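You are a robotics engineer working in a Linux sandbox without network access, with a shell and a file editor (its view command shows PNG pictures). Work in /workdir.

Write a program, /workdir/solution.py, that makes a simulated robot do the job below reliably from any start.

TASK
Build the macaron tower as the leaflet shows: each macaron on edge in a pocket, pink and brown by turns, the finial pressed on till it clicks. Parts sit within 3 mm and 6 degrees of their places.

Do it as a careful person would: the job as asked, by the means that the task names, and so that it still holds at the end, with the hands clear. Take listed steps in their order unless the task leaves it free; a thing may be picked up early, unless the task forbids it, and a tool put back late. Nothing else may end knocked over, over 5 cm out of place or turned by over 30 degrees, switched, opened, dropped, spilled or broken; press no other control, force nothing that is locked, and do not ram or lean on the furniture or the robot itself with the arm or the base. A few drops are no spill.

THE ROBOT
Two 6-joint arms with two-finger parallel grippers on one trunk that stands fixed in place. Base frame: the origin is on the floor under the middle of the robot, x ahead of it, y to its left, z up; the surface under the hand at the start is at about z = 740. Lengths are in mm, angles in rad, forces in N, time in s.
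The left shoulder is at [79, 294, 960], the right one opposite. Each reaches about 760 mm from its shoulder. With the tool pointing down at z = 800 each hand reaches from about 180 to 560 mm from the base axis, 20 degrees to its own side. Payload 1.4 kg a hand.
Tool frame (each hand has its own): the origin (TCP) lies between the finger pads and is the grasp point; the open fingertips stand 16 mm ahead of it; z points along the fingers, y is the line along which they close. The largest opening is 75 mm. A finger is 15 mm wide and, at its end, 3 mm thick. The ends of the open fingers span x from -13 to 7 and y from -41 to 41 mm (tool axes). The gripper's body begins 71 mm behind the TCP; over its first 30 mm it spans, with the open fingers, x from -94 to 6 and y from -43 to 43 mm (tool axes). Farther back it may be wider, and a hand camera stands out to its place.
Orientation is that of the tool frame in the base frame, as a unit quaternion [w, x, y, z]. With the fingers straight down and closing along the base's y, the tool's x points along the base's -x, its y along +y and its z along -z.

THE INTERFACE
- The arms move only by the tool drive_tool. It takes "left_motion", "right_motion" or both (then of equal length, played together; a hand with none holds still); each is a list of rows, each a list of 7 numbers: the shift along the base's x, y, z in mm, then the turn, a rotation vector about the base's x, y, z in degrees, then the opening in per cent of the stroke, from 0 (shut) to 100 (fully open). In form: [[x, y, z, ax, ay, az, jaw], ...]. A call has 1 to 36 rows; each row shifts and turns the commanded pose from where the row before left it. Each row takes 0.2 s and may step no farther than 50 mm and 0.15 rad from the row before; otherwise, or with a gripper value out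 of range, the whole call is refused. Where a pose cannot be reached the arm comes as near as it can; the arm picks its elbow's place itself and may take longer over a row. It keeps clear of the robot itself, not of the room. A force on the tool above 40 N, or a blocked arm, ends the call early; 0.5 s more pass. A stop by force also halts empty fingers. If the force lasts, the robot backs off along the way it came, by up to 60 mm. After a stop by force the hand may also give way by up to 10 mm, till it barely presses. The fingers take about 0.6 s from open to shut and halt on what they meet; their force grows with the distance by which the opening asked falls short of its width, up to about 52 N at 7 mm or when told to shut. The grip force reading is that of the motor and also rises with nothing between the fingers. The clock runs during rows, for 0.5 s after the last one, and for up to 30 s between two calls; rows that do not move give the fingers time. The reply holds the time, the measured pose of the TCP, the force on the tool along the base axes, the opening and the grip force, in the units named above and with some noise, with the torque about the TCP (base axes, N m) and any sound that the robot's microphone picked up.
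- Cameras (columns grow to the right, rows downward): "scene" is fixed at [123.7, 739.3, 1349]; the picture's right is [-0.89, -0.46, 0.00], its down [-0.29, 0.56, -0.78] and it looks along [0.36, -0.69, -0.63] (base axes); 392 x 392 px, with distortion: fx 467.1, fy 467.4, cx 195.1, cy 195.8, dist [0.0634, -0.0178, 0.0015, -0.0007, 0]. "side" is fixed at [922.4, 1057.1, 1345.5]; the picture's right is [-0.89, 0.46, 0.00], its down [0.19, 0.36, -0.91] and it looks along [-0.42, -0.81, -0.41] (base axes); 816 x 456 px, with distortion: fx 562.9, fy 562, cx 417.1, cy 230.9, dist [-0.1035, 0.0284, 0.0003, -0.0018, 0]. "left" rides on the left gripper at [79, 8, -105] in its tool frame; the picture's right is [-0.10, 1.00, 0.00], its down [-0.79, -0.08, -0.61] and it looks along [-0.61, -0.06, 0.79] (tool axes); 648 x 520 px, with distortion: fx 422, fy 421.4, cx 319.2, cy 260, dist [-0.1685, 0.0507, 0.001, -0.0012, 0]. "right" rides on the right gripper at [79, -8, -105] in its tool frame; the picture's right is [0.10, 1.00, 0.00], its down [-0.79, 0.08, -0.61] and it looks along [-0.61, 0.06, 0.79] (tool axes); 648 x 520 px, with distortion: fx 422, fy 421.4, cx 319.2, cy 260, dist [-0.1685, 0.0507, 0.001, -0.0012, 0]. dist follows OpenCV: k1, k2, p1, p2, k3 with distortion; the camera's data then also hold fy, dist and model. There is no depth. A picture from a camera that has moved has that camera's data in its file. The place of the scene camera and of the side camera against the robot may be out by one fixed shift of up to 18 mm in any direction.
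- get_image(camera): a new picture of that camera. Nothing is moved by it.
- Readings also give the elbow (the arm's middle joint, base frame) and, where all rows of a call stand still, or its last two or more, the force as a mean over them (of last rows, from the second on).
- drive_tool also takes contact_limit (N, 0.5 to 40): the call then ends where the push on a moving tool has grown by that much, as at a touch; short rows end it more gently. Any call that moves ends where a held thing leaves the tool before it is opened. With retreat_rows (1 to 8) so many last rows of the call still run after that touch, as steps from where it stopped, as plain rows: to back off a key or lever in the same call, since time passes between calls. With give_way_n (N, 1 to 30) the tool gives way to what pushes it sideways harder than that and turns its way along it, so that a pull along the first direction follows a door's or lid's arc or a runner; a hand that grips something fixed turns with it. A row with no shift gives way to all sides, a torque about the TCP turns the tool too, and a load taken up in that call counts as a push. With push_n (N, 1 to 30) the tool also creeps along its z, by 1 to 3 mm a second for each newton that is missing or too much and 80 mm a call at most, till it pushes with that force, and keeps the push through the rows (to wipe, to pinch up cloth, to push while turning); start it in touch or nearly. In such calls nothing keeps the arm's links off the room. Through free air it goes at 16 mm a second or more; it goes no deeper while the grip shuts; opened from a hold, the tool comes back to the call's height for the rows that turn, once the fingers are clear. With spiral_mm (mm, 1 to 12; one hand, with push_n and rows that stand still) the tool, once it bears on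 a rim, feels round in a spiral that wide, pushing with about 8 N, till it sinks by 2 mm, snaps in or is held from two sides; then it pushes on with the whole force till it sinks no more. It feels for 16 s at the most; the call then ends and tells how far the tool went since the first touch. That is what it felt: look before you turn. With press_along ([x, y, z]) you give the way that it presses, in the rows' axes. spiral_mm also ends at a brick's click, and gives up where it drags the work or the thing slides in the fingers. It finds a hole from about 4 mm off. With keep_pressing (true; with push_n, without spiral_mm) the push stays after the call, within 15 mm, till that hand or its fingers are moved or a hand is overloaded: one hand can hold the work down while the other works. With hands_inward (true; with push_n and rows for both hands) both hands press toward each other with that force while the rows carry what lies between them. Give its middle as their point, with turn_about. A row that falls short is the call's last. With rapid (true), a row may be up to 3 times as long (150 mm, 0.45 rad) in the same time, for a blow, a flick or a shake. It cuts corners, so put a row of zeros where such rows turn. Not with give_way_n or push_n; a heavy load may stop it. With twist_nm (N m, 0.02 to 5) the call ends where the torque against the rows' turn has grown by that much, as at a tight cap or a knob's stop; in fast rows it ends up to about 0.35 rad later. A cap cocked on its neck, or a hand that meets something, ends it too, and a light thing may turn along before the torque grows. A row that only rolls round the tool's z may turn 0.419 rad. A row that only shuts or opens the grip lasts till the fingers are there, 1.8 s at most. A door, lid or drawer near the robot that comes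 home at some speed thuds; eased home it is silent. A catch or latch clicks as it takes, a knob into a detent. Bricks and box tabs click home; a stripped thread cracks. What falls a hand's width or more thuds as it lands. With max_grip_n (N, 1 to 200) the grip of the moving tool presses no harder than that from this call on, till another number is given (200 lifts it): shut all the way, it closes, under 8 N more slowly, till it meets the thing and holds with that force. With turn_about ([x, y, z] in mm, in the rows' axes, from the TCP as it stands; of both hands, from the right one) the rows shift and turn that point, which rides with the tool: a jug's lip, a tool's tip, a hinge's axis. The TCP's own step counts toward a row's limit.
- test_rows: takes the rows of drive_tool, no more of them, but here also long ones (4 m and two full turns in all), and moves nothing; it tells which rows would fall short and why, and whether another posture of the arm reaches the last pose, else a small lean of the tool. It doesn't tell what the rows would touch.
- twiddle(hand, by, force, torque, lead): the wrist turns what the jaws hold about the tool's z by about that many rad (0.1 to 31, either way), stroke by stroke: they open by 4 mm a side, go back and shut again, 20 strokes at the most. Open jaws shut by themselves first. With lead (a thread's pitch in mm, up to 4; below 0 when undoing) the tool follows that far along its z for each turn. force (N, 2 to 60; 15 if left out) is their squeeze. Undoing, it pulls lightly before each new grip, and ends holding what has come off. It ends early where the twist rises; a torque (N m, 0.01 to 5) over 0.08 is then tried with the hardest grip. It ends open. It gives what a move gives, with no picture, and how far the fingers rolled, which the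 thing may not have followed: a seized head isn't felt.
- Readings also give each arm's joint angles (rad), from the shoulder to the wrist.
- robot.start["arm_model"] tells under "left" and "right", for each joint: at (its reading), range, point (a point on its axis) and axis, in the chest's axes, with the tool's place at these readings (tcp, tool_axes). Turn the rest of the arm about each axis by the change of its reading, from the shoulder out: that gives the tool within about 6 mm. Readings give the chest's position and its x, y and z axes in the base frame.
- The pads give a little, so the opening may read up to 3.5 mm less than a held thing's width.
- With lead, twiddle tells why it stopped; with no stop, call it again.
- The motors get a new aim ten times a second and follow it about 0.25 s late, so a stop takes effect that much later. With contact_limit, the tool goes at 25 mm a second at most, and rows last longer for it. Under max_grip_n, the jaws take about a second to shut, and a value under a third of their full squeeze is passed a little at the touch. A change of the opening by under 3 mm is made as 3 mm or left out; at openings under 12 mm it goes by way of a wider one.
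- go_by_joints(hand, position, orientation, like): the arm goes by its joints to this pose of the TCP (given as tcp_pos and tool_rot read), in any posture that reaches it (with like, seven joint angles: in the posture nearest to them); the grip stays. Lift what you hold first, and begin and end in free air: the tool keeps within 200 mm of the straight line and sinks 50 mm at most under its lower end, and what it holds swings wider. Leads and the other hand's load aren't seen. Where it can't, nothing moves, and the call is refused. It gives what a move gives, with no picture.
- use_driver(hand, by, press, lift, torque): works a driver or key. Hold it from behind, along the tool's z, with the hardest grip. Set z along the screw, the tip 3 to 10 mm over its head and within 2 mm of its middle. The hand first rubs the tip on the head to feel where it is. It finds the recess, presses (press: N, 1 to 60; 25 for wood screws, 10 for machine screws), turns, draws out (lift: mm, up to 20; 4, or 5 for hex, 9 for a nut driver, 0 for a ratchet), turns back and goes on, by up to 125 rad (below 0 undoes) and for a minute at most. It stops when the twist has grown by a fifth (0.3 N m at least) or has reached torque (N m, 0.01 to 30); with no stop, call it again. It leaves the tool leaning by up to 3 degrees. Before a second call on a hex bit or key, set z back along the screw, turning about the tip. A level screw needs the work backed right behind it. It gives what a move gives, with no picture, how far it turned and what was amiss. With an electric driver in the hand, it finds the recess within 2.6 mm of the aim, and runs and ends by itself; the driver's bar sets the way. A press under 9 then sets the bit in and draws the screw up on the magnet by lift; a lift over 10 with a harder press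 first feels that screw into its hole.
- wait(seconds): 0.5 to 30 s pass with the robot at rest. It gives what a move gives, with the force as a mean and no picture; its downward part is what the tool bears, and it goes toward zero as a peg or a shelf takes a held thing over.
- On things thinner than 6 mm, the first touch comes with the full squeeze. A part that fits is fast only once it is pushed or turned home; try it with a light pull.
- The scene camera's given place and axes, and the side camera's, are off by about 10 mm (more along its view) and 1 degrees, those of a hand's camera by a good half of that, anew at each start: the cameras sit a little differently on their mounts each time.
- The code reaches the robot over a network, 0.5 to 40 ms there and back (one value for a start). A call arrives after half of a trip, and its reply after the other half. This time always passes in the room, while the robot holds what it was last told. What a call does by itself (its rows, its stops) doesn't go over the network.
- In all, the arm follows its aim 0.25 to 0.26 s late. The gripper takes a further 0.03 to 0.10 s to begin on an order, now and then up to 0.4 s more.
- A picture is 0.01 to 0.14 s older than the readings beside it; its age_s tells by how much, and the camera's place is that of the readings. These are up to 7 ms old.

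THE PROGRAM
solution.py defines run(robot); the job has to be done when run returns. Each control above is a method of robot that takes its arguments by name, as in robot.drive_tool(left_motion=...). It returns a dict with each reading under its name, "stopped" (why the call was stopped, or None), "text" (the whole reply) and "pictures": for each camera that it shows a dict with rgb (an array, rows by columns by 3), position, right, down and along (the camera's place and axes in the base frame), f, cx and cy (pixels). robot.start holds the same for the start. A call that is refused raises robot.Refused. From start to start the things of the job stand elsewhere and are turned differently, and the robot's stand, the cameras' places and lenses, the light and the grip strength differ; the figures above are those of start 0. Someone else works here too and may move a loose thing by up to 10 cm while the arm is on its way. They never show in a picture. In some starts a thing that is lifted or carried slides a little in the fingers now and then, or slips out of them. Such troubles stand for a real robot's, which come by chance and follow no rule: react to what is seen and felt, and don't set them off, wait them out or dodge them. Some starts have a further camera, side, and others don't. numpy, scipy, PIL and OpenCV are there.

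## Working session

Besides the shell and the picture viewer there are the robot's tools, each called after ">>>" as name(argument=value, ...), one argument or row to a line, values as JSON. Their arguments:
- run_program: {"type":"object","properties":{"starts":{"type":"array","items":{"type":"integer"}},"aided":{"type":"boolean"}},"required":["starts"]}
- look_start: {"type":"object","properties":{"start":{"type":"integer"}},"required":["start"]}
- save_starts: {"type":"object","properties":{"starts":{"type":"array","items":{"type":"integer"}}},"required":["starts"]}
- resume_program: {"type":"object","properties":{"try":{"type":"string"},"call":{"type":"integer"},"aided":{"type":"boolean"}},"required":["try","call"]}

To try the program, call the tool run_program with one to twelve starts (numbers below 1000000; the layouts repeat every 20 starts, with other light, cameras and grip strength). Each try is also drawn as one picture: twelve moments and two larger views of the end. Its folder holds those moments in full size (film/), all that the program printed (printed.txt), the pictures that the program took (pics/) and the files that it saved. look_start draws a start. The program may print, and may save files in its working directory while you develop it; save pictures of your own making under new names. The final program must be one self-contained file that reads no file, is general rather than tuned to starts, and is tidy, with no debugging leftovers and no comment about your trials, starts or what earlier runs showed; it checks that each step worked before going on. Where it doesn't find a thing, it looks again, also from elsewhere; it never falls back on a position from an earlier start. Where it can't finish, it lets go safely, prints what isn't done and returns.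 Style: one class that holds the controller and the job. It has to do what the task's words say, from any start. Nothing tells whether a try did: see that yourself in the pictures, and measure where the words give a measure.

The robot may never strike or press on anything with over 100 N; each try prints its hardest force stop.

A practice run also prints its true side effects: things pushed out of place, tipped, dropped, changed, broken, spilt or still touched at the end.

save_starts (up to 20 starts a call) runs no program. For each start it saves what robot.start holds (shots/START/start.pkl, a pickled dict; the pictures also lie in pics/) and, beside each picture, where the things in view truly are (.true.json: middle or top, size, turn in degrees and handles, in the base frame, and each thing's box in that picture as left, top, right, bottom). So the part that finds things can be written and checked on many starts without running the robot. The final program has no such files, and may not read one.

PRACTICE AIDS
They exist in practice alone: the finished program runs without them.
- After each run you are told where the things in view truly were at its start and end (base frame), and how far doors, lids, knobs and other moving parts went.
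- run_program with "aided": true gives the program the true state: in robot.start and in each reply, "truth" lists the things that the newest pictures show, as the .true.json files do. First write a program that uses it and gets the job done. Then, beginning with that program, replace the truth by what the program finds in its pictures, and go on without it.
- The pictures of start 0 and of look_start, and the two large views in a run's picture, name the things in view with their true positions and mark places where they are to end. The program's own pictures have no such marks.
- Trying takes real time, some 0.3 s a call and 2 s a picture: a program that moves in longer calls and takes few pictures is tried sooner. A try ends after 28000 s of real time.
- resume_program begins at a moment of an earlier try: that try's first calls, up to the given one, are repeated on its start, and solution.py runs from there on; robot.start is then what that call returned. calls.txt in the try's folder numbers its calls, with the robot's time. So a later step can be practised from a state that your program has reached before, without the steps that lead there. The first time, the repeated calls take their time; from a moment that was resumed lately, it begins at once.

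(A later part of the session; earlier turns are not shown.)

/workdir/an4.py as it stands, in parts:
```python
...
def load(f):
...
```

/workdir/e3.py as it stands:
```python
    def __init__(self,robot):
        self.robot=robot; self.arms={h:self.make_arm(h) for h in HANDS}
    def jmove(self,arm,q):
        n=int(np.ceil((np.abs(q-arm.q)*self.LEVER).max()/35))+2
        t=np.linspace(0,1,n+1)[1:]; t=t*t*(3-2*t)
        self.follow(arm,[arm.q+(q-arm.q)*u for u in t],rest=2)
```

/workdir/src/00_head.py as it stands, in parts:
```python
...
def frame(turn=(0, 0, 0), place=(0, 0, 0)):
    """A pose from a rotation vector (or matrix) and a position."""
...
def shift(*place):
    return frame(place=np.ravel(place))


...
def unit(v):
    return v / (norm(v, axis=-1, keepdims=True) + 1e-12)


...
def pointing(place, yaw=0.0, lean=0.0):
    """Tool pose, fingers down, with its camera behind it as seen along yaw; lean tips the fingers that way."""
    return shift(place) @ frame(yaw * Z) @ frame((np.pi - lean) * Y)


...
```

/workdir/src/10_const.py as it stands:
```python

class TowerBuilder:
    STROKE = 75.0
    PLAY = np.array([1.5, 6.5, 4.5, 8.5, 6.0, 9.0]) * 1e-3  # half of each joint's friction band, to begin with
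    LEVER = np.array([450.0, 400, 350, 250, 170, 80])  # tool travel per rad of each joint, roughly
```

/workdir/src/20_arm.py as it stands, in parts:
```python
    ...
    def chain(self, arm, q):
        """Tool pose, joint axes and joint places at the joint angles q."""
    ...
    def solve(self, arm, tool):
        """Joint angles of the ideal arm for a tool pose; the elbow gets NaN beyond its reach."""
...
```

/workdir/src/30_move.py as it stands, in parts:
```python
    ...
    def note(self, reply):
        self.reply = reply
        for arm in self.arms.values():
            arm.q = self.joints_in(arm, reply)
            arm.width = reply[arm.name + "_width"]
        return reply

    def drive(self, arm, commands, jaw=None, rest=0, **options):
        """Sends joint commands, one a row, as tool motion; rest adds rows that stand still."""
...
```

>>> run_program(
  starts=[5,11],
)

```text
start 5: the program ran to its end; ended at 482 s after 481 calls; force stops 0; side effects: none; picture: runs/006_start5/film.png
truly, at the start (base frame, mm): large tier middle [399.0, -82.0, 785.0], turned 0.0 degrees; pink macaron middle [246.0, 92.0, 765.0], turned -91.0 degrees; brown macaron middle [302.0, 91.0, 765.0], turned -91.0 degrees; pink macaron middle [247.0, 158.0, 765.0], turned -91.0 degrees; brown macaron middle [303.0, 157.0, 765.0], turned -91.0 degrees; pink macaron middle [247.0, 224.0, 765.0], turned -91.0 degrees; brown macaron middle [303.0, 223.0, 765.0], turned -91.0 degrees; pink macaron middle [248.0, 290.0, 765.0], turned -91.0 degrees; brown macaron middle [304.0, 289.0, 765.0], turned -91.0 degrees; medium tier middle [460.0, 201.0, 774.0], turned 6.0 degrees; green macaron middle [340.0, -454.0, 765.0], turned -92.0 degrees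; green macaron middle [342.0, -388.0, 765.0], turned -92.0 degrees; green macaron middle [345.0, -322.0, 765.0], turned -92.0 degrees; green macaron middle [284.0, -452.0, 765.0], turned -92.0 degrees; green macaron middle [286.0, -386.0, 765.0], turned -92.0 degrees; green macaron middle [289.0, -320.0, 765.0], turned -92.0 degrees
truly, at the end (base frame, mm): large tier middle [399.0, -82.0, 785.0], turned 0.0 degrees; pink macaron middle [246.0, 92.0, 765.0], turned -91.0 degrees; brown macaron middle [302.0, 91.0, 765.0], turned -91.0 degrees; pink macaron middle [247.0, 158.0, 765.0], turned -91.0 degrees; brown macaron middle [303.0, 157.0, 765.0], turned -91.0 degrees; pink macaron middle [247.0, 224.0, 765.0], turned -91.0 degrees; brown macaron middle [303.0, 223.0, 765.0], turned -91.0 degrees; pink macaron middle [248.0, 290.0, 765.0], turned -91.0 degrees; brown macaron middle [304.0, 289.0, 765.0], turned -91.0 degrees; medium tier middle [460.0, 201.0, 774.0], turned 6.0 degrees; green macaron middle [340.0, -454.0, 765.0], turned -92.0 degrees; green macaron middle [342.0, -388.0, 765.0], turned -92.0 degrees; green macaron middle [345.0, -322.0, 765.0], turned -92.0 degrees; green macaron middle [284.0, -452.0, 765.0], turned -92.0 degrees; green macaron middle [286.0, -386.0, 765.0], turned -92.0 degrees; green macaron middle [289.0, -320.0, 765.0], turned -92.0 degrees

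start 11: the program ran to its end; ended at 499 s after 481 calls; force stops 0; side effects: none; picture: runs/006_start11/film.png
truly, at the start (base frame, mm): large tier middle [352.0, 9.0, 785.0], turned -98.0 degrees; pink macaron middle [205.0, 182.0, 765.0], turned -95.0 degrees; brown macaron middle [260.0, 178.0, 765.0], turned -95.0 degrees; pink macaron middle [210.0, 248.0, 765.0], turned -95.0 degrees; brown macaron middle [266.0, 243.0, 765.0], turned -95.0 degrees; pink macaron middle [215.0, 314.0, 765.0], turned -95.0 degrees; brown macaron middle [271.0, 309.0, 765.0], turned -95.0 degrees; pink macaron middle [221.0, 380.0, 765.0], turned -95.0 degrees; brown macaron middle [277.0, 375.0, 765.0], turned -95.0 degrees; medium tier middle [449.0, 291.0, 774.0], turned -155.0 degrees; green macaron middle [284.0, -311.0, 765.0], turned -82.0 degrees; green macaron middle [275.0, -245.0, 765.0], turned -82.0 degrees; green macaron middle [266.0, -180.0, 765.0], turned -82.0 degrees; green macaron middle [228.0, -318.0, 765.0], turned -82.0 degrees; green macaron middle [219.0, -253.0, 765.0], turned -82.0 degrees; green macaron middle [211.0, -187.0, 765.0], turned -82.0 degrees
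truly, at the end (base frame, mm): large tier middle [352.0, 9.0, 785.0], turned -98.0 degrees; pink macaron middle [205.0, 182.0, 765.0], turned -95.0 degrees; brown macaron middle [260.0, 178.0, 765.0], turned -95.0 degrees; pink macaron middle [210.0, 248.0, 765.0], turned -95.0 degrees; brown macaron middle [266.0, 243.0, 765.0], turned -95.0 degrees; pink macaron middle [215.0, 314.0, 765.0], turned -95.0 degrees; brown macaron middle [271.0, 309.0, 765.0], turned -95.0 degrees; pink macaron middle [221.0, 380.0, 765.0], turned -95.0 degrees; brown macaron middle [277.0, 375.0, 765.0], turned -95.0 degrees; medium tier middle [449.0, 291.0, 774.0], turned -155.0 degrees; green macaron middle [284.0, -311.0, 765.0], turned -82.0 degrees; green macaron middle [275.0, -245.0, 765.0], turned -82.0 degrees; green macaron middle [266.0, -180.0, 765.0], turned -82.0 degrees; green macaron middle [228.0, -318.0, 765.0], turned -82.0 degrees; green macaron middle [219.0, -253.0, 765.0], turned -82.0 degrees; green macaron middle [211.0, -187.0, 765.0], turned -82.0 degrees
```

```bash
cd /workdir; cat > pl.py <<'EOF'
import numpy as np,cv2
COL=[(200,0,0),(0,150,0),(0,0,220),(0,140,220),(180,0,180),(150,150,0),(0,0,0)]
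def panel(series,title='',W=420,H=260,dots=True):
    im=np.full((H,W,3),255,np.uint8)
    xs=np.concatenate([s[0] for s in series]);ys=np.concatenate([s[1] for s in series])
    x0,x1,y0,y1=xs.min(),xs.max()+1e-9,ys.min(),ys.max()+1e-9
    f=lambda x,y:(int(40+(x-x0)/(x1-x0)*(W-50)),int(H-20-(y-y0)/(y1-y0)*(H-40)))
    def ticks(a,b):
        s=10**np.floor(np.log10((b-a)/4));s*=[1,2,5,10][np.searchsorted([1.5,3.5,7.5],(b-a)/4/s)];return np.arange(np.ceil(a/s)*s,b,s)
    for t in ticks(x0,x1): cv2.line(im,f(t,y0),f(t,y1),(225,225,225));cv2.putText(im,'%g'%round(t,6),(f(t,y0)[0]-8,H-5),0,.35,(0,0,0))
    for t in ticks(y0,y1): cv2.line(im,f(x0,t),f(x1,t),(225,225,225));cv2.putText(im,'%g'%round(t,6),(2,f(x0,t)[1]+3),0,.35,(0,0,0))
    for (x,y),c in zip(series,COL*9):
        P=[f(a,b) for a,b in zip(x,y)]
        if dots!='only':cv2.polylines(im,[np.array(P)],False,c,1,cv2.LINE_AA)
        if dots:
            for p in P: cv2.circle(im,p,2,c,-1)
    cv2.putText(im,title,(45,13),0,.45,(0,0,0));return im
def sheet(ps,cols,out):
    while len(ps)%cols: ps.append(ps[0]*0+255)
    cv2.imwrite(out,np.vstack([np.hstack(ps[i:i+cols]) for i in range(0,len(ps),cols)]))
EOF
cat > an7.py <<'EOF'
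import pickle,numpy as np
from pl import *
np.set_printoptions(precision=1,suppress=True,linewidth=220)
ps=[]
for s in(5,11):
    L,q0,J=pickle.load(open(f'runs/006_start{s}/L.pkl','rb'))
    for j in range(6):
        d=[l for l in L if l[0]==('A',j)];c=np.array([l[1]-q0 for l in d])*1e3;q=np.array([l[2]-q0 for l in d])*1e3
        ps.append(panel([(c[:,j],q[:,k]-(q[0,k] if k!=j else 0)) for k in range(6)],f'{s} j{j+1}'))
    if s==5:
      for l in L:
        if l[0][0] in('B','Bw') and l[0][1]==2: print(l[0],(l[1]-q0)*1e3,(l[1]-l[2])*1e3)
    for l in L:
        if l[0][0]=='C' and l[0]!='C0':print(l[0],(l[1]-l[2])*1e3,(J@(l[1]-l[2]))[:3])
sheet(ps,3,'v/a.png')
EOF
python3 an7.py
```

```text
('B', 2, 1) [ 0.  0. 25.  0.  0.  0.] [ 0.6 -0.8 -4.4 -2.9  2.8  9.5]
('Bw', 2, 1) [ 0.  0. 25.  0.  0.  0.] [ 1.9 -0.7 -4.3 -2.8  3.8 10.1]
('B', 2, 1) [  0.   0. -25.   0.   0.   0.] [ 1.5  0.2 -6.8 -2.5  3.1  9.2]
('Bw', 2, 1) [  0.   0. -25.   0.   0.   0.] [ 1.5 -0.2 -1.8 -2.4  3.6  9.2]
('B', 2, 1) [ 0.  0. 25.  0.  0.  0.] [-0.8 -1.8  9.5 -2.7  2.3  7.8]
('Bw', 2, 1) [ 0.  0. 25.  0.  0.  0.] [-0.4 -1.8  8.  -2.7  2.4  8. ]
('B', 2, 1) [0. 0. 0. 0. 0. 0.] [-1.  -3.2 13.9 -2.1  2.8  8.9]
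('Bw', 2, 1) [0. 0. 0. 0. 0. 0.] [-1.1 -4.  14.5 -4.2  2.3  7.9]
('B', 2, 4) [ 0.  0. 25.  0.  0.  0.] [-1.  -3.2  3.9 -4.   3.2  7.7]
('Bw', 2, 4) [ 0.  0. 25.  0.  0.  0.] [-1.3 -3.3  3.7 -4.   2.9  7.6]
('B', 2, 4) [  0.   0. -25.   0.   0.   0.] [-2.1 -2.1 -2.1 -2.4  3.6  7.4]
('Bw', 2, 4) [  0.   0. -25.   0.   0.   0.] [-2.3 -2.  -0.3 -2.4  3.6  8.3]
('B', 2, 4) [ 0.  0. 25.  0.  0.  0.] [-0.3 -2.7  1.7 -2.5  1.9  9.1]
('Bw', 2, 4) [ 0.  0. 25.  0.  0.  0.] [ 1.5 -2.6 -0.2 -1.8  3.2  9. ]
('B', 2, 4) [0. 0. 0. 0. 0. 0.] [ 1.1 -4.3 14.2 -4.8  2.5  8. ]
('Bw', 2, 4) [0. 0. 0. 0. 0. 0.] [ 1.2 -3.2 12.4 -3.8  3.3  9. ]
('B', 2, 12) [ 0.  0. 25.  0.  0.  0.] [-0.6 -0.1  2.   4.3  3.1  7.4]
('Bw', 2, 12) [ 0.  0. 25.  0.  0.  0.] [-0.5  0.   1.8  4.1  3.1  7.5]
('B', 2, 12) [  0.   0. -25.   0.   0.   0.] [-0.4 -2.8  4.9 -0.9  1.9  7.8]
('Bw', 2, 12) [  0.   0. -25.   0.   0.   0.] [ 0.7 -2.8  5.  -0.8  2.8  7.4]
('B', 2, 12) [ 0.  0. 25.  0.  0.  0.] [ 2.3 -1.5 -5.6  0.   3.3  7.9]
('Bw', 2, 12) [ 0.  0. 25.  0.  0.  0.] [ 2.3 -1.3 -6.1  0.3  3.3  7.9]
('B', 2, 12) [0. 0. 0. 0. 0. 0.] [ 1.4 -1.9  4.4 -2.5  3.   7.6]
('Bw', 2, 12) [0. 0. 0. 0. 0. 0.] [ 1.5 -2.   4.6 -2.4  3.   7.6]
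('C', 0) [ -2.5   0.4 -14.8   4.3  -4.    0.9] [ 2.7 -0.5  3.3]
('C', 1) [ 2.  -1.2 -1.9  0.3  0.4  1.1] [ 0.2 -1.   1. ]
('C', 0) [ 0.1  2.1 -5.  -1.1  0.2  2.2] [ 1.3 -0.6  0.3]
('C', 1) [ 0.9  4.1 -7.4  3.8  0.7 -0.3] [ 0.6 -0.5  0.1]
('C', 0) [ 0.2 -0.7 -3.6  0.4  1.1 -2.7] [ 0.9 -0.1  1.1]
('C', 1) [ 1.  -3.7 -0.4 -1.9 -1.3 -0.4] [ 0.6 -0.9  1.6]
('C', 0) [ 0.2 -2.3 -5.4  1.9 -2.2  1.6] [ 0.9 -0.9  2.3]
('C', 1) [ 0.4  1.9 -4.4  3.6  0.3 -0.6] [ 0.1 -0.2  0.3]
('C', 0) [-2.5  0.3  2.  -1.1 -5.3 -5.6] [-0.1  0.5 -0.6]
('C', 1) [ 1.7 -0.2  4.  -0.6  0.7  1.3] [-1.1 -0.4 -0.9]
('C', 0) [ 1.1  2.5 -1.6  2.   0.1  0.8] [-0.4 -0.4 -0.7]
('C', 1) [-2.  -1.5 -4.3 -1.7 -0.3  0.3] [1.8 0.2 1.6]
('C', 0) [-0.1 -1.6 -4.4 -0.4 -2.8  0.7] [ 1.2 -0.9  1.7]
('C', 1) [ 0.   2.2 -0.2  0.3 -0.  -0.9] [-0.2  0.1 -0.9]
('C', 0) [ 0.5  1.6 -0.8  1.6  0.5 -1.1] [-0.3  0.  -0.5]
('C', 1) [ 1.7 -4.1 -2.2 -3.3 -0.  -0.7] [ 1.3 -1.3  2.2]
('C', 0) [-1.1 -1.6 -2.6  1.1  1.2 -1.8] [0.7 0.6 1.3]
('C', 1) [-1.5 -2.5  0.6 -0.5  0.4 -1.6] [0.4 0.7 0.9]
('C', 0) [-1.6 -2.3  6.8 -1.7 -3.4 -1.1] [-1.   0.6 -0.6]
('C', 1) [  0.8   5.2 -18.8   4.3   0.6  -0.5] [ 3.1 -1.3  2.2]
('C', 0) [ -2.4   0.9 -15.6   1.7  -3.5  -4.6] [ 3.6 -0.5  3.3]
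('C', 1) [-1.7  1.4 -5.3  2.7 -1.9  0.7] [0.7 0.2 0.7]
('C', 0) [ -0.5   4.2 -16.8   5.6   1.2   2. ] [ 2.6 -0.6  2.2]
('C', 1) [-0.6  5.1 -9.8  6.2 -1.3  0.1] [ 0.6 -0.2  0.2]
```

View /workdir/v/a.png

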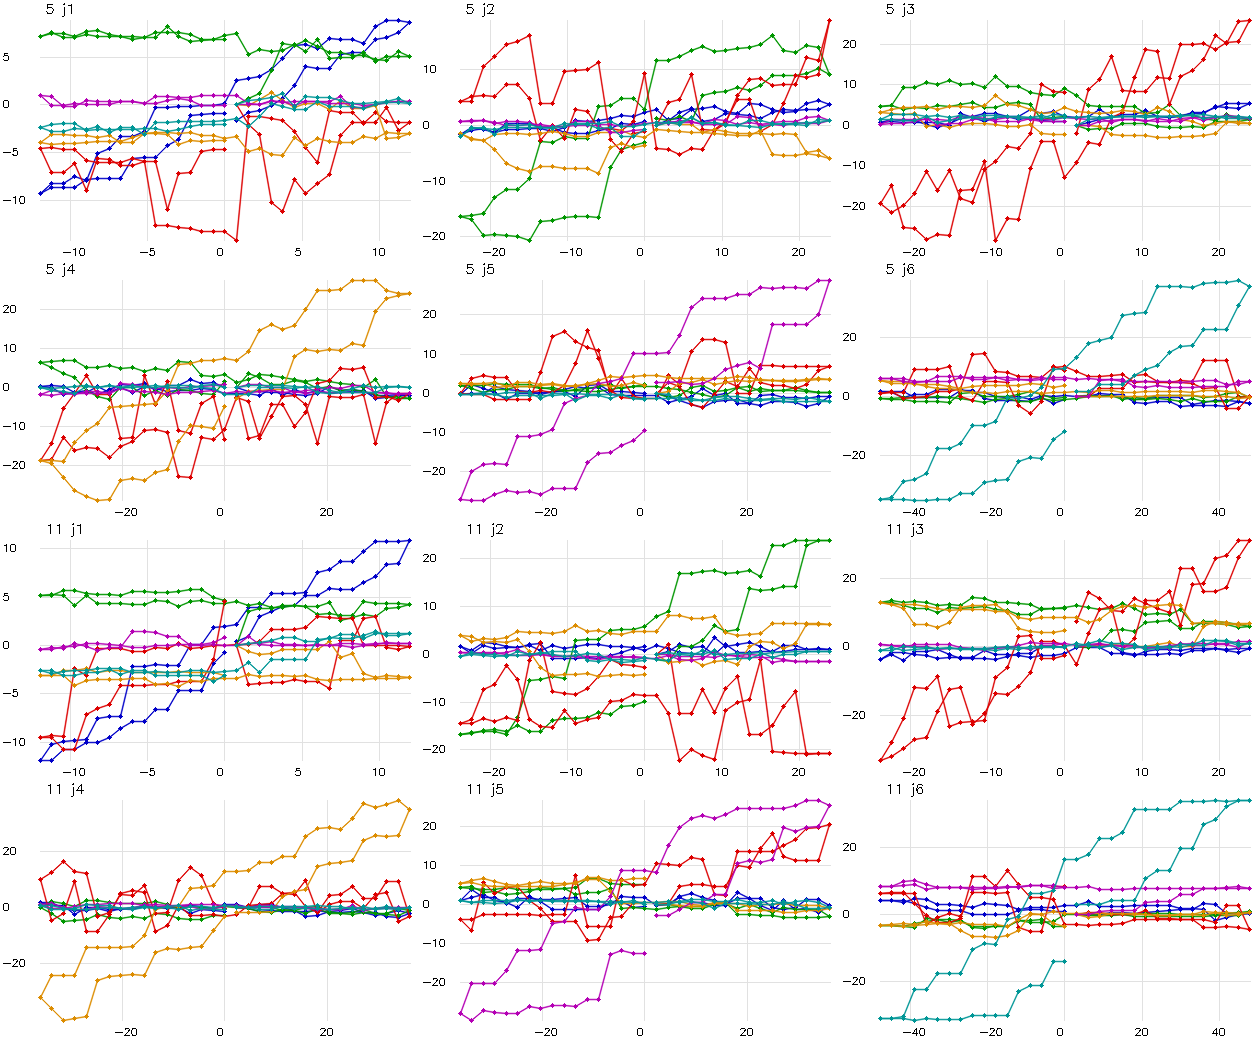

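```bash
cd /workdir; cat > an8.py <<'EOF'
import pickle,numpy as np
from pl import *
np.set_printoptions(precision=1,suppress=True,linewidth=220,formatter={'float':lambda x:'%6.1f'%x})
L,q0,J=pickle.load(open(f'runs/006_start5/L.pkl','rb'));print(q0);print(J)
Jm=J.copy();Jm[:3]/=1000
for l in [l for l in L if l[0]==('A',5)][:40]: print('%.2f'%l[4],(l[1]-l[2])*1e3,(J@(l[2]-l[1]))[:3],l[3][:3],(Jm.T@l[3])[:4])
EOF
python3 an8.py; sed -n 300,303p runs/006_start5/calls.txt | cut -c1-400; ls runs/006_start5
```

```text
[   0.3    0.8    1.0    1.2    1.6    0.1]
[[-150.0  -75.7 -245.0 -230.0   55.0   -8.7]
 [-419.9   26.3   85.3   80.0  157.0  -43.1]
 [   0.0 -425.9 -232.1   19.7   -3.6   -0.0]
 [  -0.0    0.3    0.3    0.3    0.9   -0.1]
 [  -0.0    0.9    0.9    0.9   -0.3    0.0]
 [  -1.0    0.0    0.0    0.0    0.1    1.0]]
231.90 [  -0.0   -1.4    5.5    2.7    9.4    1.2] [   1.3   -2.1    0.7] [   0.4   -0.1    1.4] [  -0.0   -0.7   -0.5   -0.1]
232.70 [  -0.0   -1.5    5.4    2.8    9.4    4.2] [   1.4   -1.9    0.6] [   0.5   -0.4    1.0] [   0.1   -0.5   -0.4   -0.1]
233.40 [  -0.9   -1.3    2.7    2.6    3.9    4.8] [   0.9   -1.2    0.1] [   3.9   -0.1    1.4] [  -0.5   -0.9   -1.3   -0.9]
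234.10 [  -0.6   -1.3    2.8    2.7    3.8    8.0] [   1.0   -0.9    0.1] [  -2.8    1.3   -0.3] [  -0.0    0.3    0.8    0.7]
234.80 [  -0.6   -1.3    2.8    2.7    3.8   11.0] [   1.0   -0.8    0.1] [  -2.2    1.2   -1.0] [  -0.1    0.6    0.9    0.6]
235.50 [   2.0   -0.4   -1.8    2.7    6.1   10.7] [   0.2    0.3   -0.6] [   6.2   -3.4    1.8] [   0.5   -1.3   -2.2   -1.6]
236.20 [   2.2   -0.3   -2.0    2.6    6.2   11.8] [   0.2    0.4   -0.6] [   5.5   -2.1    0.1] [   0.1   -0.5   -1.5   -1.4]
236.90 [   1.6   -0.6    0.6    2.2    5.8   13.6] [   0.6    0.1   -0.2] [  -4.7    1.7   -1.9] [   0.0    1.2    1.7    1.2]
237.60 [   1.8   -0.5    0.6    2.2    6.5   12.1] [   0.6    0.0   -0.1] [  -3.3    1.9   -1.4] [  -0.2    0.9    1.3    0.9]
238.30 [   3.5    0.2    0.0    2.3    6.4   13.0] [   0.9    0.8    0.1] [   5.7   -3.6    0.8] [   0.7   -0.8   -1.9   -1.6]
239.00 [   3.0   -0.6    0.5    2.3    6.5   15.7] [   0.8    0.7   -0.2] [  -0.1    0.9    0.5] [  -0.3   -0.2   -0.0    0.1]
239.70 [   3.1    0.4   -6.7    2.6    6.2   13.2] [  -0.8    1.3   -1.4] [   8.9   -3.5    1.8] [   0.2   -1.5   -2.9   -2.3]
240.40 [   3.1    0.4   -6.7    2.6    6.2   16.2] [  -0.8    1.4   -1.4] [   8.1   -3.9    0.2] [   0.4   -0.8   -2.4   -2.2]
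241.10 [   3.2    0.2   -6.8    2.6    6.1   19.3] [  -0.7    1.6   -1.5] [   3.3   -1.1   -0.1] [   0.0   -0.2   -0.8   -0.8]
241.80 [   1.7   -1.4    5.7    3.2    4.4   14.1] [   2.2   -0.1    0.7] [  -8.4    3.3    0.0] [  -0.0    0.7    2.3    2.2]
242.50 [   2.2   -1.1    5.5    2.9    4.3   10.9] [   2.1    0.1    0.8] [   1.4    0.2    1.7] [  -0.2   -0.9   -0.7   -0.3]
243.20 [   1.7   -2.7    9.6    1.3    5.3    5.5] [   2.5   -0.7    1.1] [ -10.0    3.6   -1.7] [   0.1    1.5    3.1    2.5]
244.00 [   1.3   -2.5    9.6    1.1    5.3    3.3] [   2.4   -1.0    1.2] [  -0.3    0.6    0.1] [  -0.2   -0.0    0.1    0.1]
244.70 [   1.5   -1.2    2.4    0.5    4.1    0.4] [   0.6   -0.2    0.1] [   6.0   -2.5    0.6] [   0.2   -0.8   -1.8   -1.6]
245.40 [   2.1   -1.1    2.6    0.5    4.0   -2.2] [   0.8   -0.1    0.2] [  -2.9    0.7   -2.3] [   0.1    1.2    1.2    0.6]
246.10 [   2.8   -1.8    1.1    1.3    4.4   -4.0] [   0.6    0.2   -0.5] [   5.7   -2.2    1.6] [   0.0   -1.2   -1.9   -1.4]
246.80 [   0.5   -1.8    0.6    1.1    4.6   -7.1] [   0.0   -0.9   -0.6] [   2.1   -0.9   -0.3] [   0.0   -0.0   -0.5   -0.5]
247.50 [   0.2   -1.6    0.7    1.0    4.3  -10.2] [  -0.0   -1.1   -0.5] [   1.5   -1.0   -0.8] [   0.2    0.2   -0.3   -0.4]
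248.20 [   0.2   -1.6    0.7    1.0    4.3  -13.2] [  -0.0   -1.2   -0.5] [   2.4    0.0   -0.4] [  -0.4   -0.0   -0.5   -0.6]
248.90 [   0.6   -0.7    0.5    1.1    4.5   -7.5] [   0.1   -0.9   -0.2] [   6.8   -2.3    0.9] [  -0.1   -1.0   -2.1   -1.7]
249.60 [   1.2   -1.1    0.8    1.4    4.5  -10.2] [   0.3   -0.8   -0.3] [  -3.8    1.7   -2.5] [  -0.2    1.4    1.6    1.0]
250.30 [   0.4   -0.4   -2.1    1.3    4.4  -12.6] [  -0.5   -1.0   -0.7] [   8.2   -2.4    0.6] [  -0.3   -0.9   -2.3   -2.0]
251.00 [  -0.2   -1.6   -1.5    0.7    3.5   -7.9] [  -0.6   -0.9   -1.0] [  -3.3    1.7   -1.7] [  -0.3    1.0    1.4    0.9]
251.80 [  -0.2   -1.4   -1.4    0.6    3.7   -9.9] [  -0.6   -1.0   -0.9] [  -4.8    1.1   -1.6] [   0.2    1.1    1.7    1.2]
252.40 [  -0.4   -1.3   -1.4    1.2    3.4  -12.0] [  -0.5   -1.1   -0.9] [  -3.4    1.1   -1.5] [   0.0    0.9    1.2    0.8]
253.20 [  -0.1   -0.8   -3.1    1.1    3.7  -10.3] [  -0.9   -0.9   -1.1] [   8.2   -2.3    1.2] [  -0.3   -1.2   -2.5   -2.0]
253.90 [  -0.4   -0.2   -4.5    1.5    2.9   -9.4] [  -1.1   -0.8   -1.2] [   7.5   -2.9    1.0] [   0.0   -1.0   -2.2   -1.9]
254.60 [  -0.0   -0.1   -4.4    1.4    2.8  -12.2] [  -1.0   -0.7   -1.1] [   2.4   -1.1   -0.7] [   0.1    0.1   -0.5   -0.6]
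255.30 [  -0.4   -0.5   -1.0    1.7    3.6   -8.9] [  -0.2   -1.1   -0.5] [  -3.5    1.0   -1.9] [   0.0    1.1    1.4    0.8]
256.00 [   1.1    0.2   -1.3    1.0    4.0   -9.2] [  -0.2   -0.5   -0.2] [  -1.3    0.0   -1.7] [   0.1    0.8    0.7    0.2]
256.70 [  -0.0    0.4   -1.1    1.0    3.8  -11.3] [  -0.3   -1.1   -0.1] [   4.5   -1.6    1.2] [  -0.1   -0.9   -1.5   -1.1]
257.40 [   0.3   -0.5   -2.8    1.1    3.9  -14.6] [  -0.8   -1.0   -0.9] [   6.2   -2.6    0.4] [   0.1   -0.7   -1.8   -1.6]
258.10 [  -0.1   -0.4   -2.8    1.5    2.9   -9.6] [  -0.6   -0.8   -0.8] [  -3.9    1.8   -2.0] [  -0.3    1.2    1.6    1.0]
258.80 [  -1.3    0.6   -9.2    1.4    3.6  -11.3] [  -2.4   -0.9   -1.9] [   9.6   -4.3    0.7] [   0.3   -1.1   -2.8   -2.5]
259.50 [  -1.3   -0.0   -8.8    1.3    3.6  -14.3] [  -2.4   -1.1   -2.1] [   4.2   -2.4    0.2] [   0.3   -0.5   -1.3   -1.1]
300 216.1 s drive_tool
301 216.8 s drive_tool
302 217.5 s drive_tool
303 218.2 s drive_tool
L.pkl
calls.txt
film
film.png
pics
printed.txt
solution.py
```

```bash
cd /workdir; cat > e4.py <<'EOF'
def run(robot):
    b=TowerBuilder(robot); arm=b.arms['left']; L=[]
    def rec(tag):
        r=b.reply
        L.append((tag,arm.command.copy(),arm.q.copy(),np.r_[r['left_wrist_force'],r['left_torque']],r['clock'],np.array(r['left_joint angles']),np.array(r['left_tcp_pos'])))
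    def go(cs,tag,rest=0,**k):
        b.drive(arm,cs,rest=rest,**k); rec(tag)
    try:
      for p,(P,yaw,lean) in enumerate((([480,150,880],-.2,.1),([400,200,880],-.2,0),([330,250,850],-.2,0),([500,200,850],0.8,-.1))):
        q0=b.solve(arm,pointing(P,yaw,lean)); c=arm.command.copy()
        go([c+(q0-c)*u for u in np.linspace(0,1,12)[1:]],(p,'in'),4)
        for i in range(8): b.note(robot.wait(seconds=0.5)); rec((p,'wait'))
        for i in range(8): go([q0],(p,'still'))
        for i in range(8): go([q0+np.eye(6)[5]*1e-4*(i+1)],(p,'tiny6'))
        for i in range(8): go([q0+np.eye(6)[5]*3e-3*(i+1)],(p,'j6'))
        for i in range(8): go([q0+np.eye(6)[5]*3e-3*(7-i)],(p,'j6rest'),3)
        T=b.chain(arm,q0)[0]
        for i in range(12): go([b.solve(arm,shift(0,0,-i-1)@T)],(p,'down'))
        for i in range(8): go([b.solve(arm,shift(0,0,-i-13)@T)],(p,'downlim'),contact_limit=30)
    finally:
        import pickle; pickle.dump(L,open('L.pkl','wb'))
EOF
cat src/00_head.py src/10_const.py src/20_arm.py src/30_move.py e3.py e4.py > solution.py; python3 -c "import solution"
```

```text
(no output)
```

>>> run_program(
  starts=[5],
)

```text
start 5: the program ran to its end; ended at 213 s after 244 calls; force stops 0; side effects: none; picture: runs/007_start5/film.png
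truly, at the start (base frame, mm): large tier middle [399.0, -82.0, 785.0], turned 0.0 degrees; pink macaron middle [246.0, 92.0, 765.0], turned -91.0 degrees; brown macaron middle [302.0, 91.0, 765.0], turned -91.0 degrees; pink macaron middle [247.0, 158.0, 765.0], turned -91.0 degrees; brown macaron middle [303.0, 157.0, 765.0], turned -91.0 degrees; pink macaron middle [247.0, 224.0, 765.0], turned -91.0 degrees; brown macaron middle [303.0, 223.0, 765.0], turned -91.0 degrees; pink macaron middle [248.0, 290.0, 765.0], turned -91.0 degrees; brown macaron middle [304.0, 289.0, 765.0], turned -91.0 degrees; medium tier middle [460.0, 201.0, 774.0], turned 6.0 degrees; green macaron middle [340.0, -454.0, 765.0], turned -92.0 degrees; green macaron middle [342.0, -388.0, 765.0], turned -92.0 degrees; green macaron middle [345.0, -322.0, 765.0], turned -92.0 degrees; green macaron middle [284.0, -452.0, 765.0], turned -92.0 degrees; green macaron middle [286.0, -386.0, 765.0], turned -92.0 degrees; green macaron middle [289.0, -320.0, 765.0], turned -92.0 degrees
truly, at the end (base frame, mm): large tier middle [399.0, -82.0, 785.0], turned 0.0 degrees; pink macaron middle [246.0, 92.0, 765.0], turned -91.0 degrees; brown macaron middle [302.0, 91.0, 765.0], turned -91.0 degrees; pink macaron middle [247.0, 158.0, 765.0], turned -91.0 degrees; brown macaron middle [303.0, 157.0, 765.0], turned -91.0 degrees; pink macaron middle [247.0, 224.0, 765.0], turned -91.0 degrees; brown macaron middle [303.0, 223.0, 765.0], turned -91.0 degrees; pink macaron middle [248.0, 290.0, 765.0], turned -91.0 degrees; brown macaron middle [304.0, 289.0, 765.0], turned -91.0 degrees; medium tier middle [460.0, 201.0, 774.0], turned 6.0 degrees; green macaron middle [340.0, -454.0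, 765.0], turned -92.0 degrees; green macaron middle [342.0, -388.0, 765.0], turned -92.0 degrees; green macaron middle [345.0, -322.0, 765.0], turned -92.0 degrees; green macaron middle [284.0, -452.0, 765.0], turned -92.0 degrees; green macaron middle [286.0, -386.0, 765.0], turned -92.0 degrees; green macaron middle [289.0, -320.0, 765.0], turned -92.0 degrees
```

```bash
cd /workdir; cat > an8.py <<'EOF'
import pickle,numpy as np,itertools,sys
np.set_printoptions(precision=1,suppress=True,linewidth=220,formatter={'float':lambda x:'%5.1f'%x})
L=pickle.load(open(sys.argv[1]+'/L.pkl','rb'))
for t,g in itertools.groupby(L,lambda l:l[0]):
    g=list(g)
    if t[1]=='in': print(g[0][1]);continue
    print('%-14s'%str(t),'u3',np.array([(l[1]-l[2])[2] for l in g])*1e3,'Fx',np.array([l[3][0] for l in g]))
EOF
python3 an8.py runs/007_start5
```

```text
[  0.3   0.8   1.0   1.2   1.6   0.1]
(0, 'wait')    u3 [ -4.1  -4.1  -4.1  -4.1  -4.1  -4.2  -4.9  -4.8] Fx [ -3.3  -3.1  -4.3  -3.4  -4.1  -2.5  -3.4  -3.8]
(0, 'still')   u3 [ -4.8  -4.8  -4.8  -4.9  -4.9  -4.9  -4.9  -4.7] Fx [ -3.4  -3.5  -3.1  -2.0  -2.4  -2.9  -2.9  -2.4]
(0, 'tiny6')   u3 [ -4.7  -4.7  -4.8  -4.2  -4.2  -2.5  -2.4  -2.1] Fx [ -3.0  -0.8  -0.3  -0.8  -0.6 -10.0  -9.6  -9.7]
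(0, 'j6')      u3 [  0.8   4.1   2.5   2.2   4.9   5.2   4.0   6.1] Fx [ -9.8   1.8   1.8   1.6  -9.7  -8.7   0.3  -9.5]
(0, 'j6rest')  u3 [  4.6   4.3   5.0   5.0   5.1   5.0   4.9   4.0] Fx [ -4.1  -7.2  -7.1  -6.5  -2.3  -2.0  -7.8   2.2]
(0, 'down')    u3 [  7.5  11.3   5.3   4.6   3.5   2.7  -0.4   0.7   2.3  -4.9  -1.6   0.9] Fx [  2.8  -6.1   3.1   1.7   2.9  -0.2   4.5  -2.9   1.9   5.4  -0.3  -3.6]
(0, 'downlim') u3 [  3.6   0.7   6.9   3.9   6.3   7.5   7.4   8.1] Fx [  1.4  -1.7 -10.8   3.0   0.4   1.8   1.5  -8.2]
[  0.3   0.5   1.5   1.1   1.6   0.1]
(1, 'wait')    u3 [  7.8   7.9   7.8   7.6   7.1   7.2   7.2   7.2] Fx [  6.0   5.6   5.3   4.9   5.1   4.8   4.9   4.9]
(1, 'still')   u3 [  6.3   6.5   6.5   6.4   6.4   6.4   6.5   6.5] Fx [  4.6   4.4   4.0   3.8   2.6   3.6   3.6   3.4]
(1, 'tiny6')   u3 [  3.2   3.0   3.0   3.0   3.0   3.0   2.9   2.5] Fx [  7.0   6.2   6.5   7.6   6.7   6.4   7.2   6.8]
(1, 'j6')      u3 [  2.3   1.8   2.3   2.2   2.3   2.3   6.4   7.4] Fx [  7.4   6.3   6.9   7.3   4.3   0.4  -3.7   2.8]
(1, 'j6rest')  u3 [  6.9   5.9  -4.6  -4.7  -4.6  -6.3  -6.2  -6.0] Fx [  2.3   2.9   7.6   3.7   3.1   6.3  -0.4   1.6]
(1, 'down')    u3 [ -3.6  -1.7  -2.6  -2.2  -1.0  -1.5  -0.1   2.9  -0.6  -1.6  -1.1   1.8] Fx [  0.4   3.3   1.3   2.2   0.2  -0.5  -0.4  -2.3   0.8   0.0  -0.5  -0.5]
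(1, 'downlim') u3 [  3.1  -0.5  -0.6   1.6   0.7   1.3   1.1   2.1] Fx [  0.0   1.1  -0.7  -0.7  -0.8  -0.2  -0.4  -0.6]
[  0.2   0.3   2.0   0.8   1.6  -0.0]
(2, 'wait')    u3 [  0.5   0.5   0.3   0.3   0.3   0.3   0.3   0.3] Fx [  4.9   4.0   5.6   4.1   3.6   4.6   3.9   3.1]
(2, 'still')   u3 [  0.3   0.3   0.1  -0.5  -1.0  -1.0  -1.0  -1.0] Fx [  3.3   2.9   3.0   3.1   3.4   3.0   3.5   2.7]
(2, 'tiny6')   u3 [ -1.0  -1.2  -1.4  -1.4  -1.2  -1.2  -1.1  -1.1] Fx [  2.8   5.7   5.8   2.7   2.6   2.3   1.5   2.3]
(2, 'j6')      u3 [ -1.2   1.1   0.5   2.2   1.8   2.1   5.5   5.1] Fx [  3.8  -2.1   2.1  -2.2  -3.9  -3.7  -4.4   0.2]
(2, 'j6rest')  u3 [  5.1   4.4   5.1   5.5   5.7   4.6   4.5   6.2] Fx [ -0.4   0.2  -2.9  -3.0  -2.5   2.4   1.8  -5.2]
(2, 'down')    u3 [  8.3   9.5   9.0   5.7   2.9   3.1   3.9   3.4   2.3   4.3   5.9   0.8] Fx [ -3.2  -0.6  -0.7   0.2  -0.4   0.8  -0.3   0.1  -0.5  -1.0  -0.1   0.6]
(2, 'downlim') u3 [  1.5   3.6   2.9   3.5   5.3   3.4   4.8   5.3] Fx [  0.0  -0.8  -0.5  -0.6   0.1   0.2  -0.7   0.1]
[  0.1   1.0   0.9   1.3   1.5   0.9]
(3, 'wait')    u3 [ 16.9  17.0  17.0  17.0  17.2  17.7  18.4  18.9] Fx [-11.3 -10.1  -9.0  -9.5  -8.4  -7.1  -7.0  -5.8]
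(3, 'still')   u3 [ 18.9  18.9  19.1  19.1  19.1  19.0  19.0  19.0] Fx [ -7.0  -6.7  -7.0  -6.2  -5.6  -5.4  -5.9  -5.5]
(3, 'tiny6')   u3 [ 19.0  19.0  18.8  18.7   2.0  -2.6  -2.6 -17.1] Fx [-11.4 -10.6  -5.8  -5.1   8.1  10.9  10.5  11.0]
(3, 'j6')      u3 [ -5.5  -5.4  -1.3  -2.1  -2.2  -0.1   0.0   1.5] Fx [ -1.0  -5.9  -1.8  -0.4  -1.7  -9.4  -8.6  -9.6]
(3, 'j6rest')  u3 [  1.7   2.9   2.9   3.2   3.2   3.3  -7.1  -3.7] Fx [ -8.2  -8.2  -7.5  -9.0  -7.9  -6.8   2.1  -4.8]
(3, 'down')    u3 [ -0.6   1.9   4.5   7.5   0.0   2.4   0.8  -0.5  -4.5  -5.6  -6.2  -2.8] Fx [ -3.4  -5.8   3.7 -11.0   4.4  -7.7   4.0   5.2   4.1   4.4   4.8  -9.1]
(3, 'downlim') u3 [ -5.2  -2.7  -5.2  -2.3  -2.1  -0.3  -0.7   1.7] Fx [  2.9   1.6  -0.3  -5.9  -2.5  -7.7   0.9  -4.0]
```

```bash
cd /workdir; cat > an9.py <<'EOF'
import pickle,numpy as np,itertools,sys
from solution import *
np.set_printoptions(precision=1,suppress=True,linewidth=220,formatter={'float':lambda x:'%5.1f'%x})
class R: pass
R.start=pickle.load(open('shots/5/start.pkl','rb'));b=TowerBuilder(R);a=b.arms['left']
L=pickle.load(open(sys.argv[1]+'/L.pkl','rb'))
for l in L:
    if l[0] in((3,'tiny6'),(3,'j6'),(1,'j6rest'),(3,'down')): print('%-14s'%str(l[0]),(l[1]-l[2])*1e3,l[6]-b.chain(a,l[1])[0][:3,3],l[3][:3],l[3][3:]*10,l[5][2])
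print(R.start['arm_model']['left'])
EOF
python3 an9.py runs/007_start5
```

```text
(1, 'j6rest')  [ -2.1  -3.8   6.9  -9.1  -7.2   3.4] [ -0.2   0.7   0.4] [  2.3  -0.3   1.0] [  0.3   0.3  -0.5] 0.0
(1, 'j6rest')  [ -2.1  -3.2   5.9  -8.6  -7.2   0.3] [ -0.3   0.6   0.4] [  2.9  -0.9  -0.3] [  0.3   0.5  -0.5] 0.0
(1, 'j6rest')  [ -3.0   0.8  -4.6  -5.5  -7.6  -1.6] [ -2.6   0.8  -0.4] [  7.6  -2.2  -0.5] [  0.3   0.5   0.1] 0.0
(1, 'j6rest')  [ -1.9   0.6  -4.7  -5.3  -7.5  -5.1] [ -2.5   1.0  -0.5] [  3.7  -0.8  -0.8] [  0.2   0.8  -0.3] 0.0
(1, 'j6rest')  [ -1.9   0.8  -4.6  -5.5  -7.5  -8.1] [ -2.5   0.9  -0.4] [  3.1  -0.9   0.4] [  0.3   0.5   0.4] 0.0
(1, 'j6rest')  [ -2.6   1.5  -6.3  -5.1  -7.7 -10.4] [ -2.9   0.8  -0.5] [  6.3  -3.1  -0.4] [  0.2   0.5   0.7] 0.0
(1, 'j6rest')  [ -1.9   1.2  -6.2  -4.9  -7.7 -13.1] [ -2.9   0.8  -0.6] [ -0.4   0.5  -1.6] [  0.2   0.3   0.7] 0.0
(1, 'j6rest')  [ -1.1   0.9  -6.0  -4.6  -7.5 -15.7] [ -2.7   0.9  -0.7] [  1.6  -0.2   0.6] [  0.5   0.5   0.3] 0.0
(3, 'tiny6')   [ -1.1  -5.4  19.0  -7.8  -9.8  11.3] [  2.2   1.2   1.5] [-11.4   1.0  -0.6] [  0.6  -0.5  -0.7] 0.0
(3, 'tiny6')   [ -1.1  -5.4  19.0  -7.8  -9.8  11.4] [  2.2   1.2   1.5] [-10.6   1.3  -0.3] [  0.6  -0.6  -0.5] 0.0
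(3, 'tiny6')   [ -1.3  -6.5  18.8  -6.7  -9.7  11.4] [  2.2   1.1   1.0] [ -5.8   1.1   1.1] [  1.1  -0.2  -0.6] 0.0
(3, 'tiny6')   [ -1.3  -6.6  18.7  -6.5  -9.8  11.5] [  2.2   1.1   0.9] [ -5.1   0.4   2.5] [  0.6  -0.5  -0.7] 0.0
(3, 'tiny6')   [ -0.7  -4.8   2.0  -6.6  -9.4   8.8] [ -1.7   1.6  -1.8] [  8.1  -1.2   0.8] [  0.8   0.2  -0.3] 0.0
(3, 'tiny6')   [ -0.4  -3.6  -2.6  -4.1  -8.8   5.3] [ -2.0   1.6  -2.3] [ 10.9  -1.4  -1.3] [  0.5   0.6  -0.6] 0.0
(3, 'tiny6')   [ -0.4  -3.6  -2.6  -4.1  -8.8   5.4] [ -2.0   1.6  -2.3] [ 10.5  -1.2  -0.9] [  0.9   0.4  -0.6] 0.0
(3, 'tiny6')   [ -0.8   2.6 -17.1   3.2  -9.2   4.5] [ -3.4   1.7  -3.0] [ 11.0  -1.6  -0.3] [  0.8   0.6  -0.6] 0.0
(3, 'j6')      [ -0.2   1.9  -5.5   3.4  -8.8   6.8] [ -0.5   1.6  -0.9] [ -1.0  -0.6  -1.1] [  0.6   0.0  -0.8] 0.0
(3, 'j6')      [ -1.0   1.9  -5.4   3.5  -9.0   9.4] [ -0.6   1.4  -0.9] [ -5.9   0.9  -1.7] [  0.8  -0.2  -0.4] 0.0
(3, 'j6')      [ -2.7   1.6  -1.3   2.8  -9.6   5.8] [  0.1   0.5  -0.2] [ -1.8   0.1  -0.7] [  0.5  -0.6  -0.8] 0.0
(3, 'j6')      [ -1.5   2.2  -2.1   3.6  -9.9   7.4] [  0.3   1.2  -0.1] [ -0.4   0.7   0.4] [  0.7  -0.1  -0.9] 0.0
(3, 'j6')      [ -0.3   2.1  -2.2   3.6  -9.6   9.7] [  0.3   1.7  -0.2] [ -1.7  -1.2  -0.5] [  0.6  -0.7  -0.7] 0.0
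(3, 'j6')      [  0.4   1.1  -0.1   3.0  -9.6   7.4] [  0.7   1.8  -0.1] [ -9.4   1.0  -1.5] [  0.6  -0.6  -1.0] 0.0
(3, 'j6')      [  0.3   1.0   0.0   3.1  -9.7   9.3] [  0.7   1.9  -0.1] [ -8.6   0.3  -1.1] [  0.9  -0.9  -0.4] 0.0
(3, 'j6')      [ -1.3   0.8   1.5   3.2  -9.5  10.7] [  0.8   1.2   0.1] [ -9.6   0.7  -0.7] [  0.4  -0.7  -0.5] 0.0
(3, 'down')    [ -0.1   1.0  -0.6  -0.7  -9.5 -11.8] [  0.3   1.2  -0.1] [ -3.4  -0.3  -0.5] [  0.5   0.0   0.4] 0.0
(3, 'down')    [ -0.7   0.8   1.9  -2.5  -9.4 -10.2] [  0.4   0.9   0.4] [ -5.8   0.5  -0.4] [  0.5  -0.1   0.4] 0.0
(3, 'down')    [  0.7   1.5   4.5  -6.2  -9.6 -10.3] [  0.4   1.6   1.4] [  3.7   0.7   1.8] [  1.0   0.2   0.5] 0.0
(3, 'down')    [  0.9   0.8   7.5  -9.5  -9.2 -10.3] [  0.4   1.6   1.9] [-11.0   0.8  -0.3] [  0.4   0.6   0.7] 0.0
(3, 'down')    [ -0.2   1.8   0.0  -6.8  -9.2 -10.8] [ -0.9   1.2   0.6] [  4.4  -1.6   0.7] [  0.6   0.3   0.3] 0.0
(3, 'down')    [ -0.6   1.8   2.4  -8.6  -9.2 -11.0] [ -0.7   1.0   1.2] [ -7.7   1.1  -0.6] [  1.0   0.5   0.7] 0.0
(3, 'down')    [ -0.1   2.8   0.8  -8.3  -8.3 -10.8] [ -0.9   1.1   1.3] [  4.0  -0.5   1.3] [  0.6   0.6   0.5] 0.0
(3, 'down')    [  0.1   3.7  -0.5  -8.6  -8.4 -10.5] [ -1.3   1.3   1.4] [  5.2  -1.4   1.3] [  0.7   0.6   0.4] 0.0
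(3, 'down')    [  0.5   4.1  -4.5  -4.7  -8.5 -10.4] [ -1.3   1.5   0.6] [  4.1  -1.1   1.7] [  0.7   0.6   0.6] 0.0
(3, 'down')    [  0.5   4.5  -5.6  -4.3  -8.5 -10.4] [ -1.4   1.5   0.5] [  4.4  -0.9   0.6] [  0.4   0.9   0.3] 0.0
(3, 'down')    [  0.8   5.1  -6.2  -4.0  -8.6 -10.3] [ -1.4   1.7   0.6] [  4.8  -0.2   0.8] [  0.9   0.8   0.4] 0.0
(3, 'down')    [  0.2   4.9  -2.8  -6.5  -8.3 -10.6] [ -1.2   1.3   1.4] [ -9.1   0.3  -0.4] [  0.9   0.6   0.5] 0.0
{'at': [0.83549, 0.43982, 0.0, 1.21876, 1.47306, 1.57743, 0.82449], 'range': [[-2.58309, 3.01942], [-1.53589, 2.05949], [0.0, 0.0], [0.03491, 3.05433], [-1.53589, 1.53589], [0.03491, 3.10669], [-2.05949, 2.05949]], 'point': [[60.0, 300.0, -40.9], [73.4, 285.2, 0.0], [73.4, 285.2, 0.0], [148.8, 201.8, 238.9], [316.1, 16.9, 277.1], [343.1, -12.9, 203.5], [317.0, 16.3, 167.8]], 'axis': [[0.0, 0.0, -1.0], [0.7416, 0.6709, 0.0], [0.0, 0.0, 0.0], [0.7416, 0.6709, 0.0], [0.7416, 0.6709, 0.0], [0.6708, -0.7415, 0.0099], [-0.0115, 0.0029, 0.9999]], 'slides': [False, False, False, False, False, False, False], 'tcp': [274.5, 16.4, 36.3], 'tool_axes': [[-0.9999, 0.0109, -0.0115], [0.011, 0.9999, -0.0028], [0.0115, -0.0029, -0.9999]]}
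```

```bash
cd /workdir
cat > e4.py <<'EOF'
def run(robot):
    b=TowerBuilder(robot); arm=b.arms['left']; L=[]
    def rec(tag):
        r=b.reply
        L.append((tag,arm.command.copy(),arm.q.copy(),np.r_[r['left_wrist_force'],r['left_torque']],r['clock'],np.array(r['left_joint angles']),np.array(r['left_tcp_pos']),r['text']))
    def go(cs,tag,rest=0,**k):
        b.drive(arm,cs,rest=rest,**k); rec(tag)
    try:
      for p,(P,yaw,lean) in enumerate((([500,200,860],0.8,-.1),)):
        q0=b.solve(arm,pointing(P,yaw,lean)); c=arm.command.copy()
        go([c+(q0-c)*u for u in np.linspace(0,1,12)[1:]],(p,'in'),4)
        T=b.chain(arm,q0)[0]
        for name,k in(('plain',{}),('rapid',dict(rapid=True)),('twist',dict(twist_nm=5)),('lim',dict(contact_limit=30)),('give',dict(give_way_n=30))):
          try:
            for i in range(12): go([q0+np.eye(6)[5]*2e-3*(i+1)],(name,'j6'),**k)
            go([q0],(name,'in'),**k)
            for i in range(14): go([b.solve(arm,shift(0,0,-i-1)@T)],(name,'down'),**k)
            for i in range(8): go([b.solve(arm,shift(0,0,-14+(i%2)*14)@T)],(name,'updown'),**k)
            for i in range(8):
                z0,z1=(0,-14) if i%2==0 else (-14,0)
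                go([b.solve(arm,shift(0,0,z)@T) for z in np.linspace(z0,z1,8)[1:]],(name,'updown7'),**k)
          except robot.Refused as e: print(name,e)
        w,*v=b.reply['left_tool_rot']
        for i in range(10):
            b.note(robot.go_by_joints(hand='left',position=[P[0],P[1],P[2]-i],orientation=[w,*v])); arm.command=b.solve(arm,frame(2*np.arctan2(norm(v),w)*unit(np.array(v)),[P[0],P[1],P[2]-i]));rec(('joints','down'))
    finally:
        import pickle; pickle.dump(L,open('L.pkl','wb'))
EOF
cat src/00_head.py src/10_const.py src/20_arm.py src/30_move.py e3.py e4.py > solution.py; python3 -c "import solution"
```

```text
(no output)
```

>>> run_program(
  starts=[5],
)

```text
start 5: the program ran to its end; ended at 214 s after 226 calls; force stops 0; side effects: none; picture: runs/008_start5/film.png
truly, at the start (base frame, mm): large tier middle [399.0, -82.0, 785.0], turned 0.0 degrees; pink macaron middle [246.0, 92.0, 765.0], turned -91.0 degrees; brown macaron middle [302.0, 91.0, 765.0], turned -91.0 degrees; pink macaron middle [247.0, 158.0, 765.0], turned -91.0 degrees; brown macaron middle [303.0, 157.0, 765.0], turned -91.0 degrees; pink macaron middle [247.0, 224.0, 765.0], turned -91.0 degrees; brown macaron middle [303.0, 223.0, 765.0], turned -91.0 degrees; pink macaron middle [248.0, 290.0, 765.0], turned -91.0 degrees; brown macaron middle [304.0, 289.0, 765.0], turned -91.0 degrees; medium tier middle [460.0, 201.0, 774.0], turned 6.0 degrees; green macaron middle [340.0, -454.0, 765.0], turned -92.0 degrees; green macaron middle [342.0, -388.0, 765.0], turned -92.0 degrees; green macaron middle [345.0, -322.0, 765.0], turned -92.0 degrees; green macaron middle [284.0, -452.0, 765.0], turned -92.0 degrees; green macaron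 middle [286.0, -386.0, 765.0], turned -92.0 degrees; green macaron middle [289.0, -320.0, 765.0], turned -92.0 degrees
truly, at the end (base frame, mm): large tier middle [399.0, -82.0, 785.0], turned 0.0 degrees; pink macaron middle [246.0, 92.0, 765.0], turned -91.0 degrees; brown macaron middle [302.0, 91.0, 765.0], turned -91.0 degrees; pink macaron middle [247.0, 158.0, 765.0], turned -91.0 degrees; brown macaron middle [303.0, 157.0, 765.0], turned -91.0 degrees; pink macaron middle [247.0, 224.0, 765.0], turned -91.0 degrees; brown macaron middle [303.0, 223.0, 765.0], turned -91.0 degrees; pink macaron middle [248.0, 290.0, 765.0], turned -91.0 degrees; brown macaron middle [304.0, 289.0, 765.0], turned -91.0 degrees; medium tier middle [460.0, 201.0, 774.0], turned 6.0 degrees; green macaron middle [340.0, -454.0, 765.0], turned -92.0 degrees; green macaron middle [342.0, -388.0, 765.0], turned -92.0 degrees; green macaron middle [345.0, -322.0, 765.0], turned -92.0 degrees; green macaron middle [284.0, -452.0, 765.0], turned -92.0 degrees; green macaron middle [286.0, -386.0, 765.0], turned -92.0 degrees; green macaron middle [289.0, -320.0, 765.0], turned -92.0 degrees
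```

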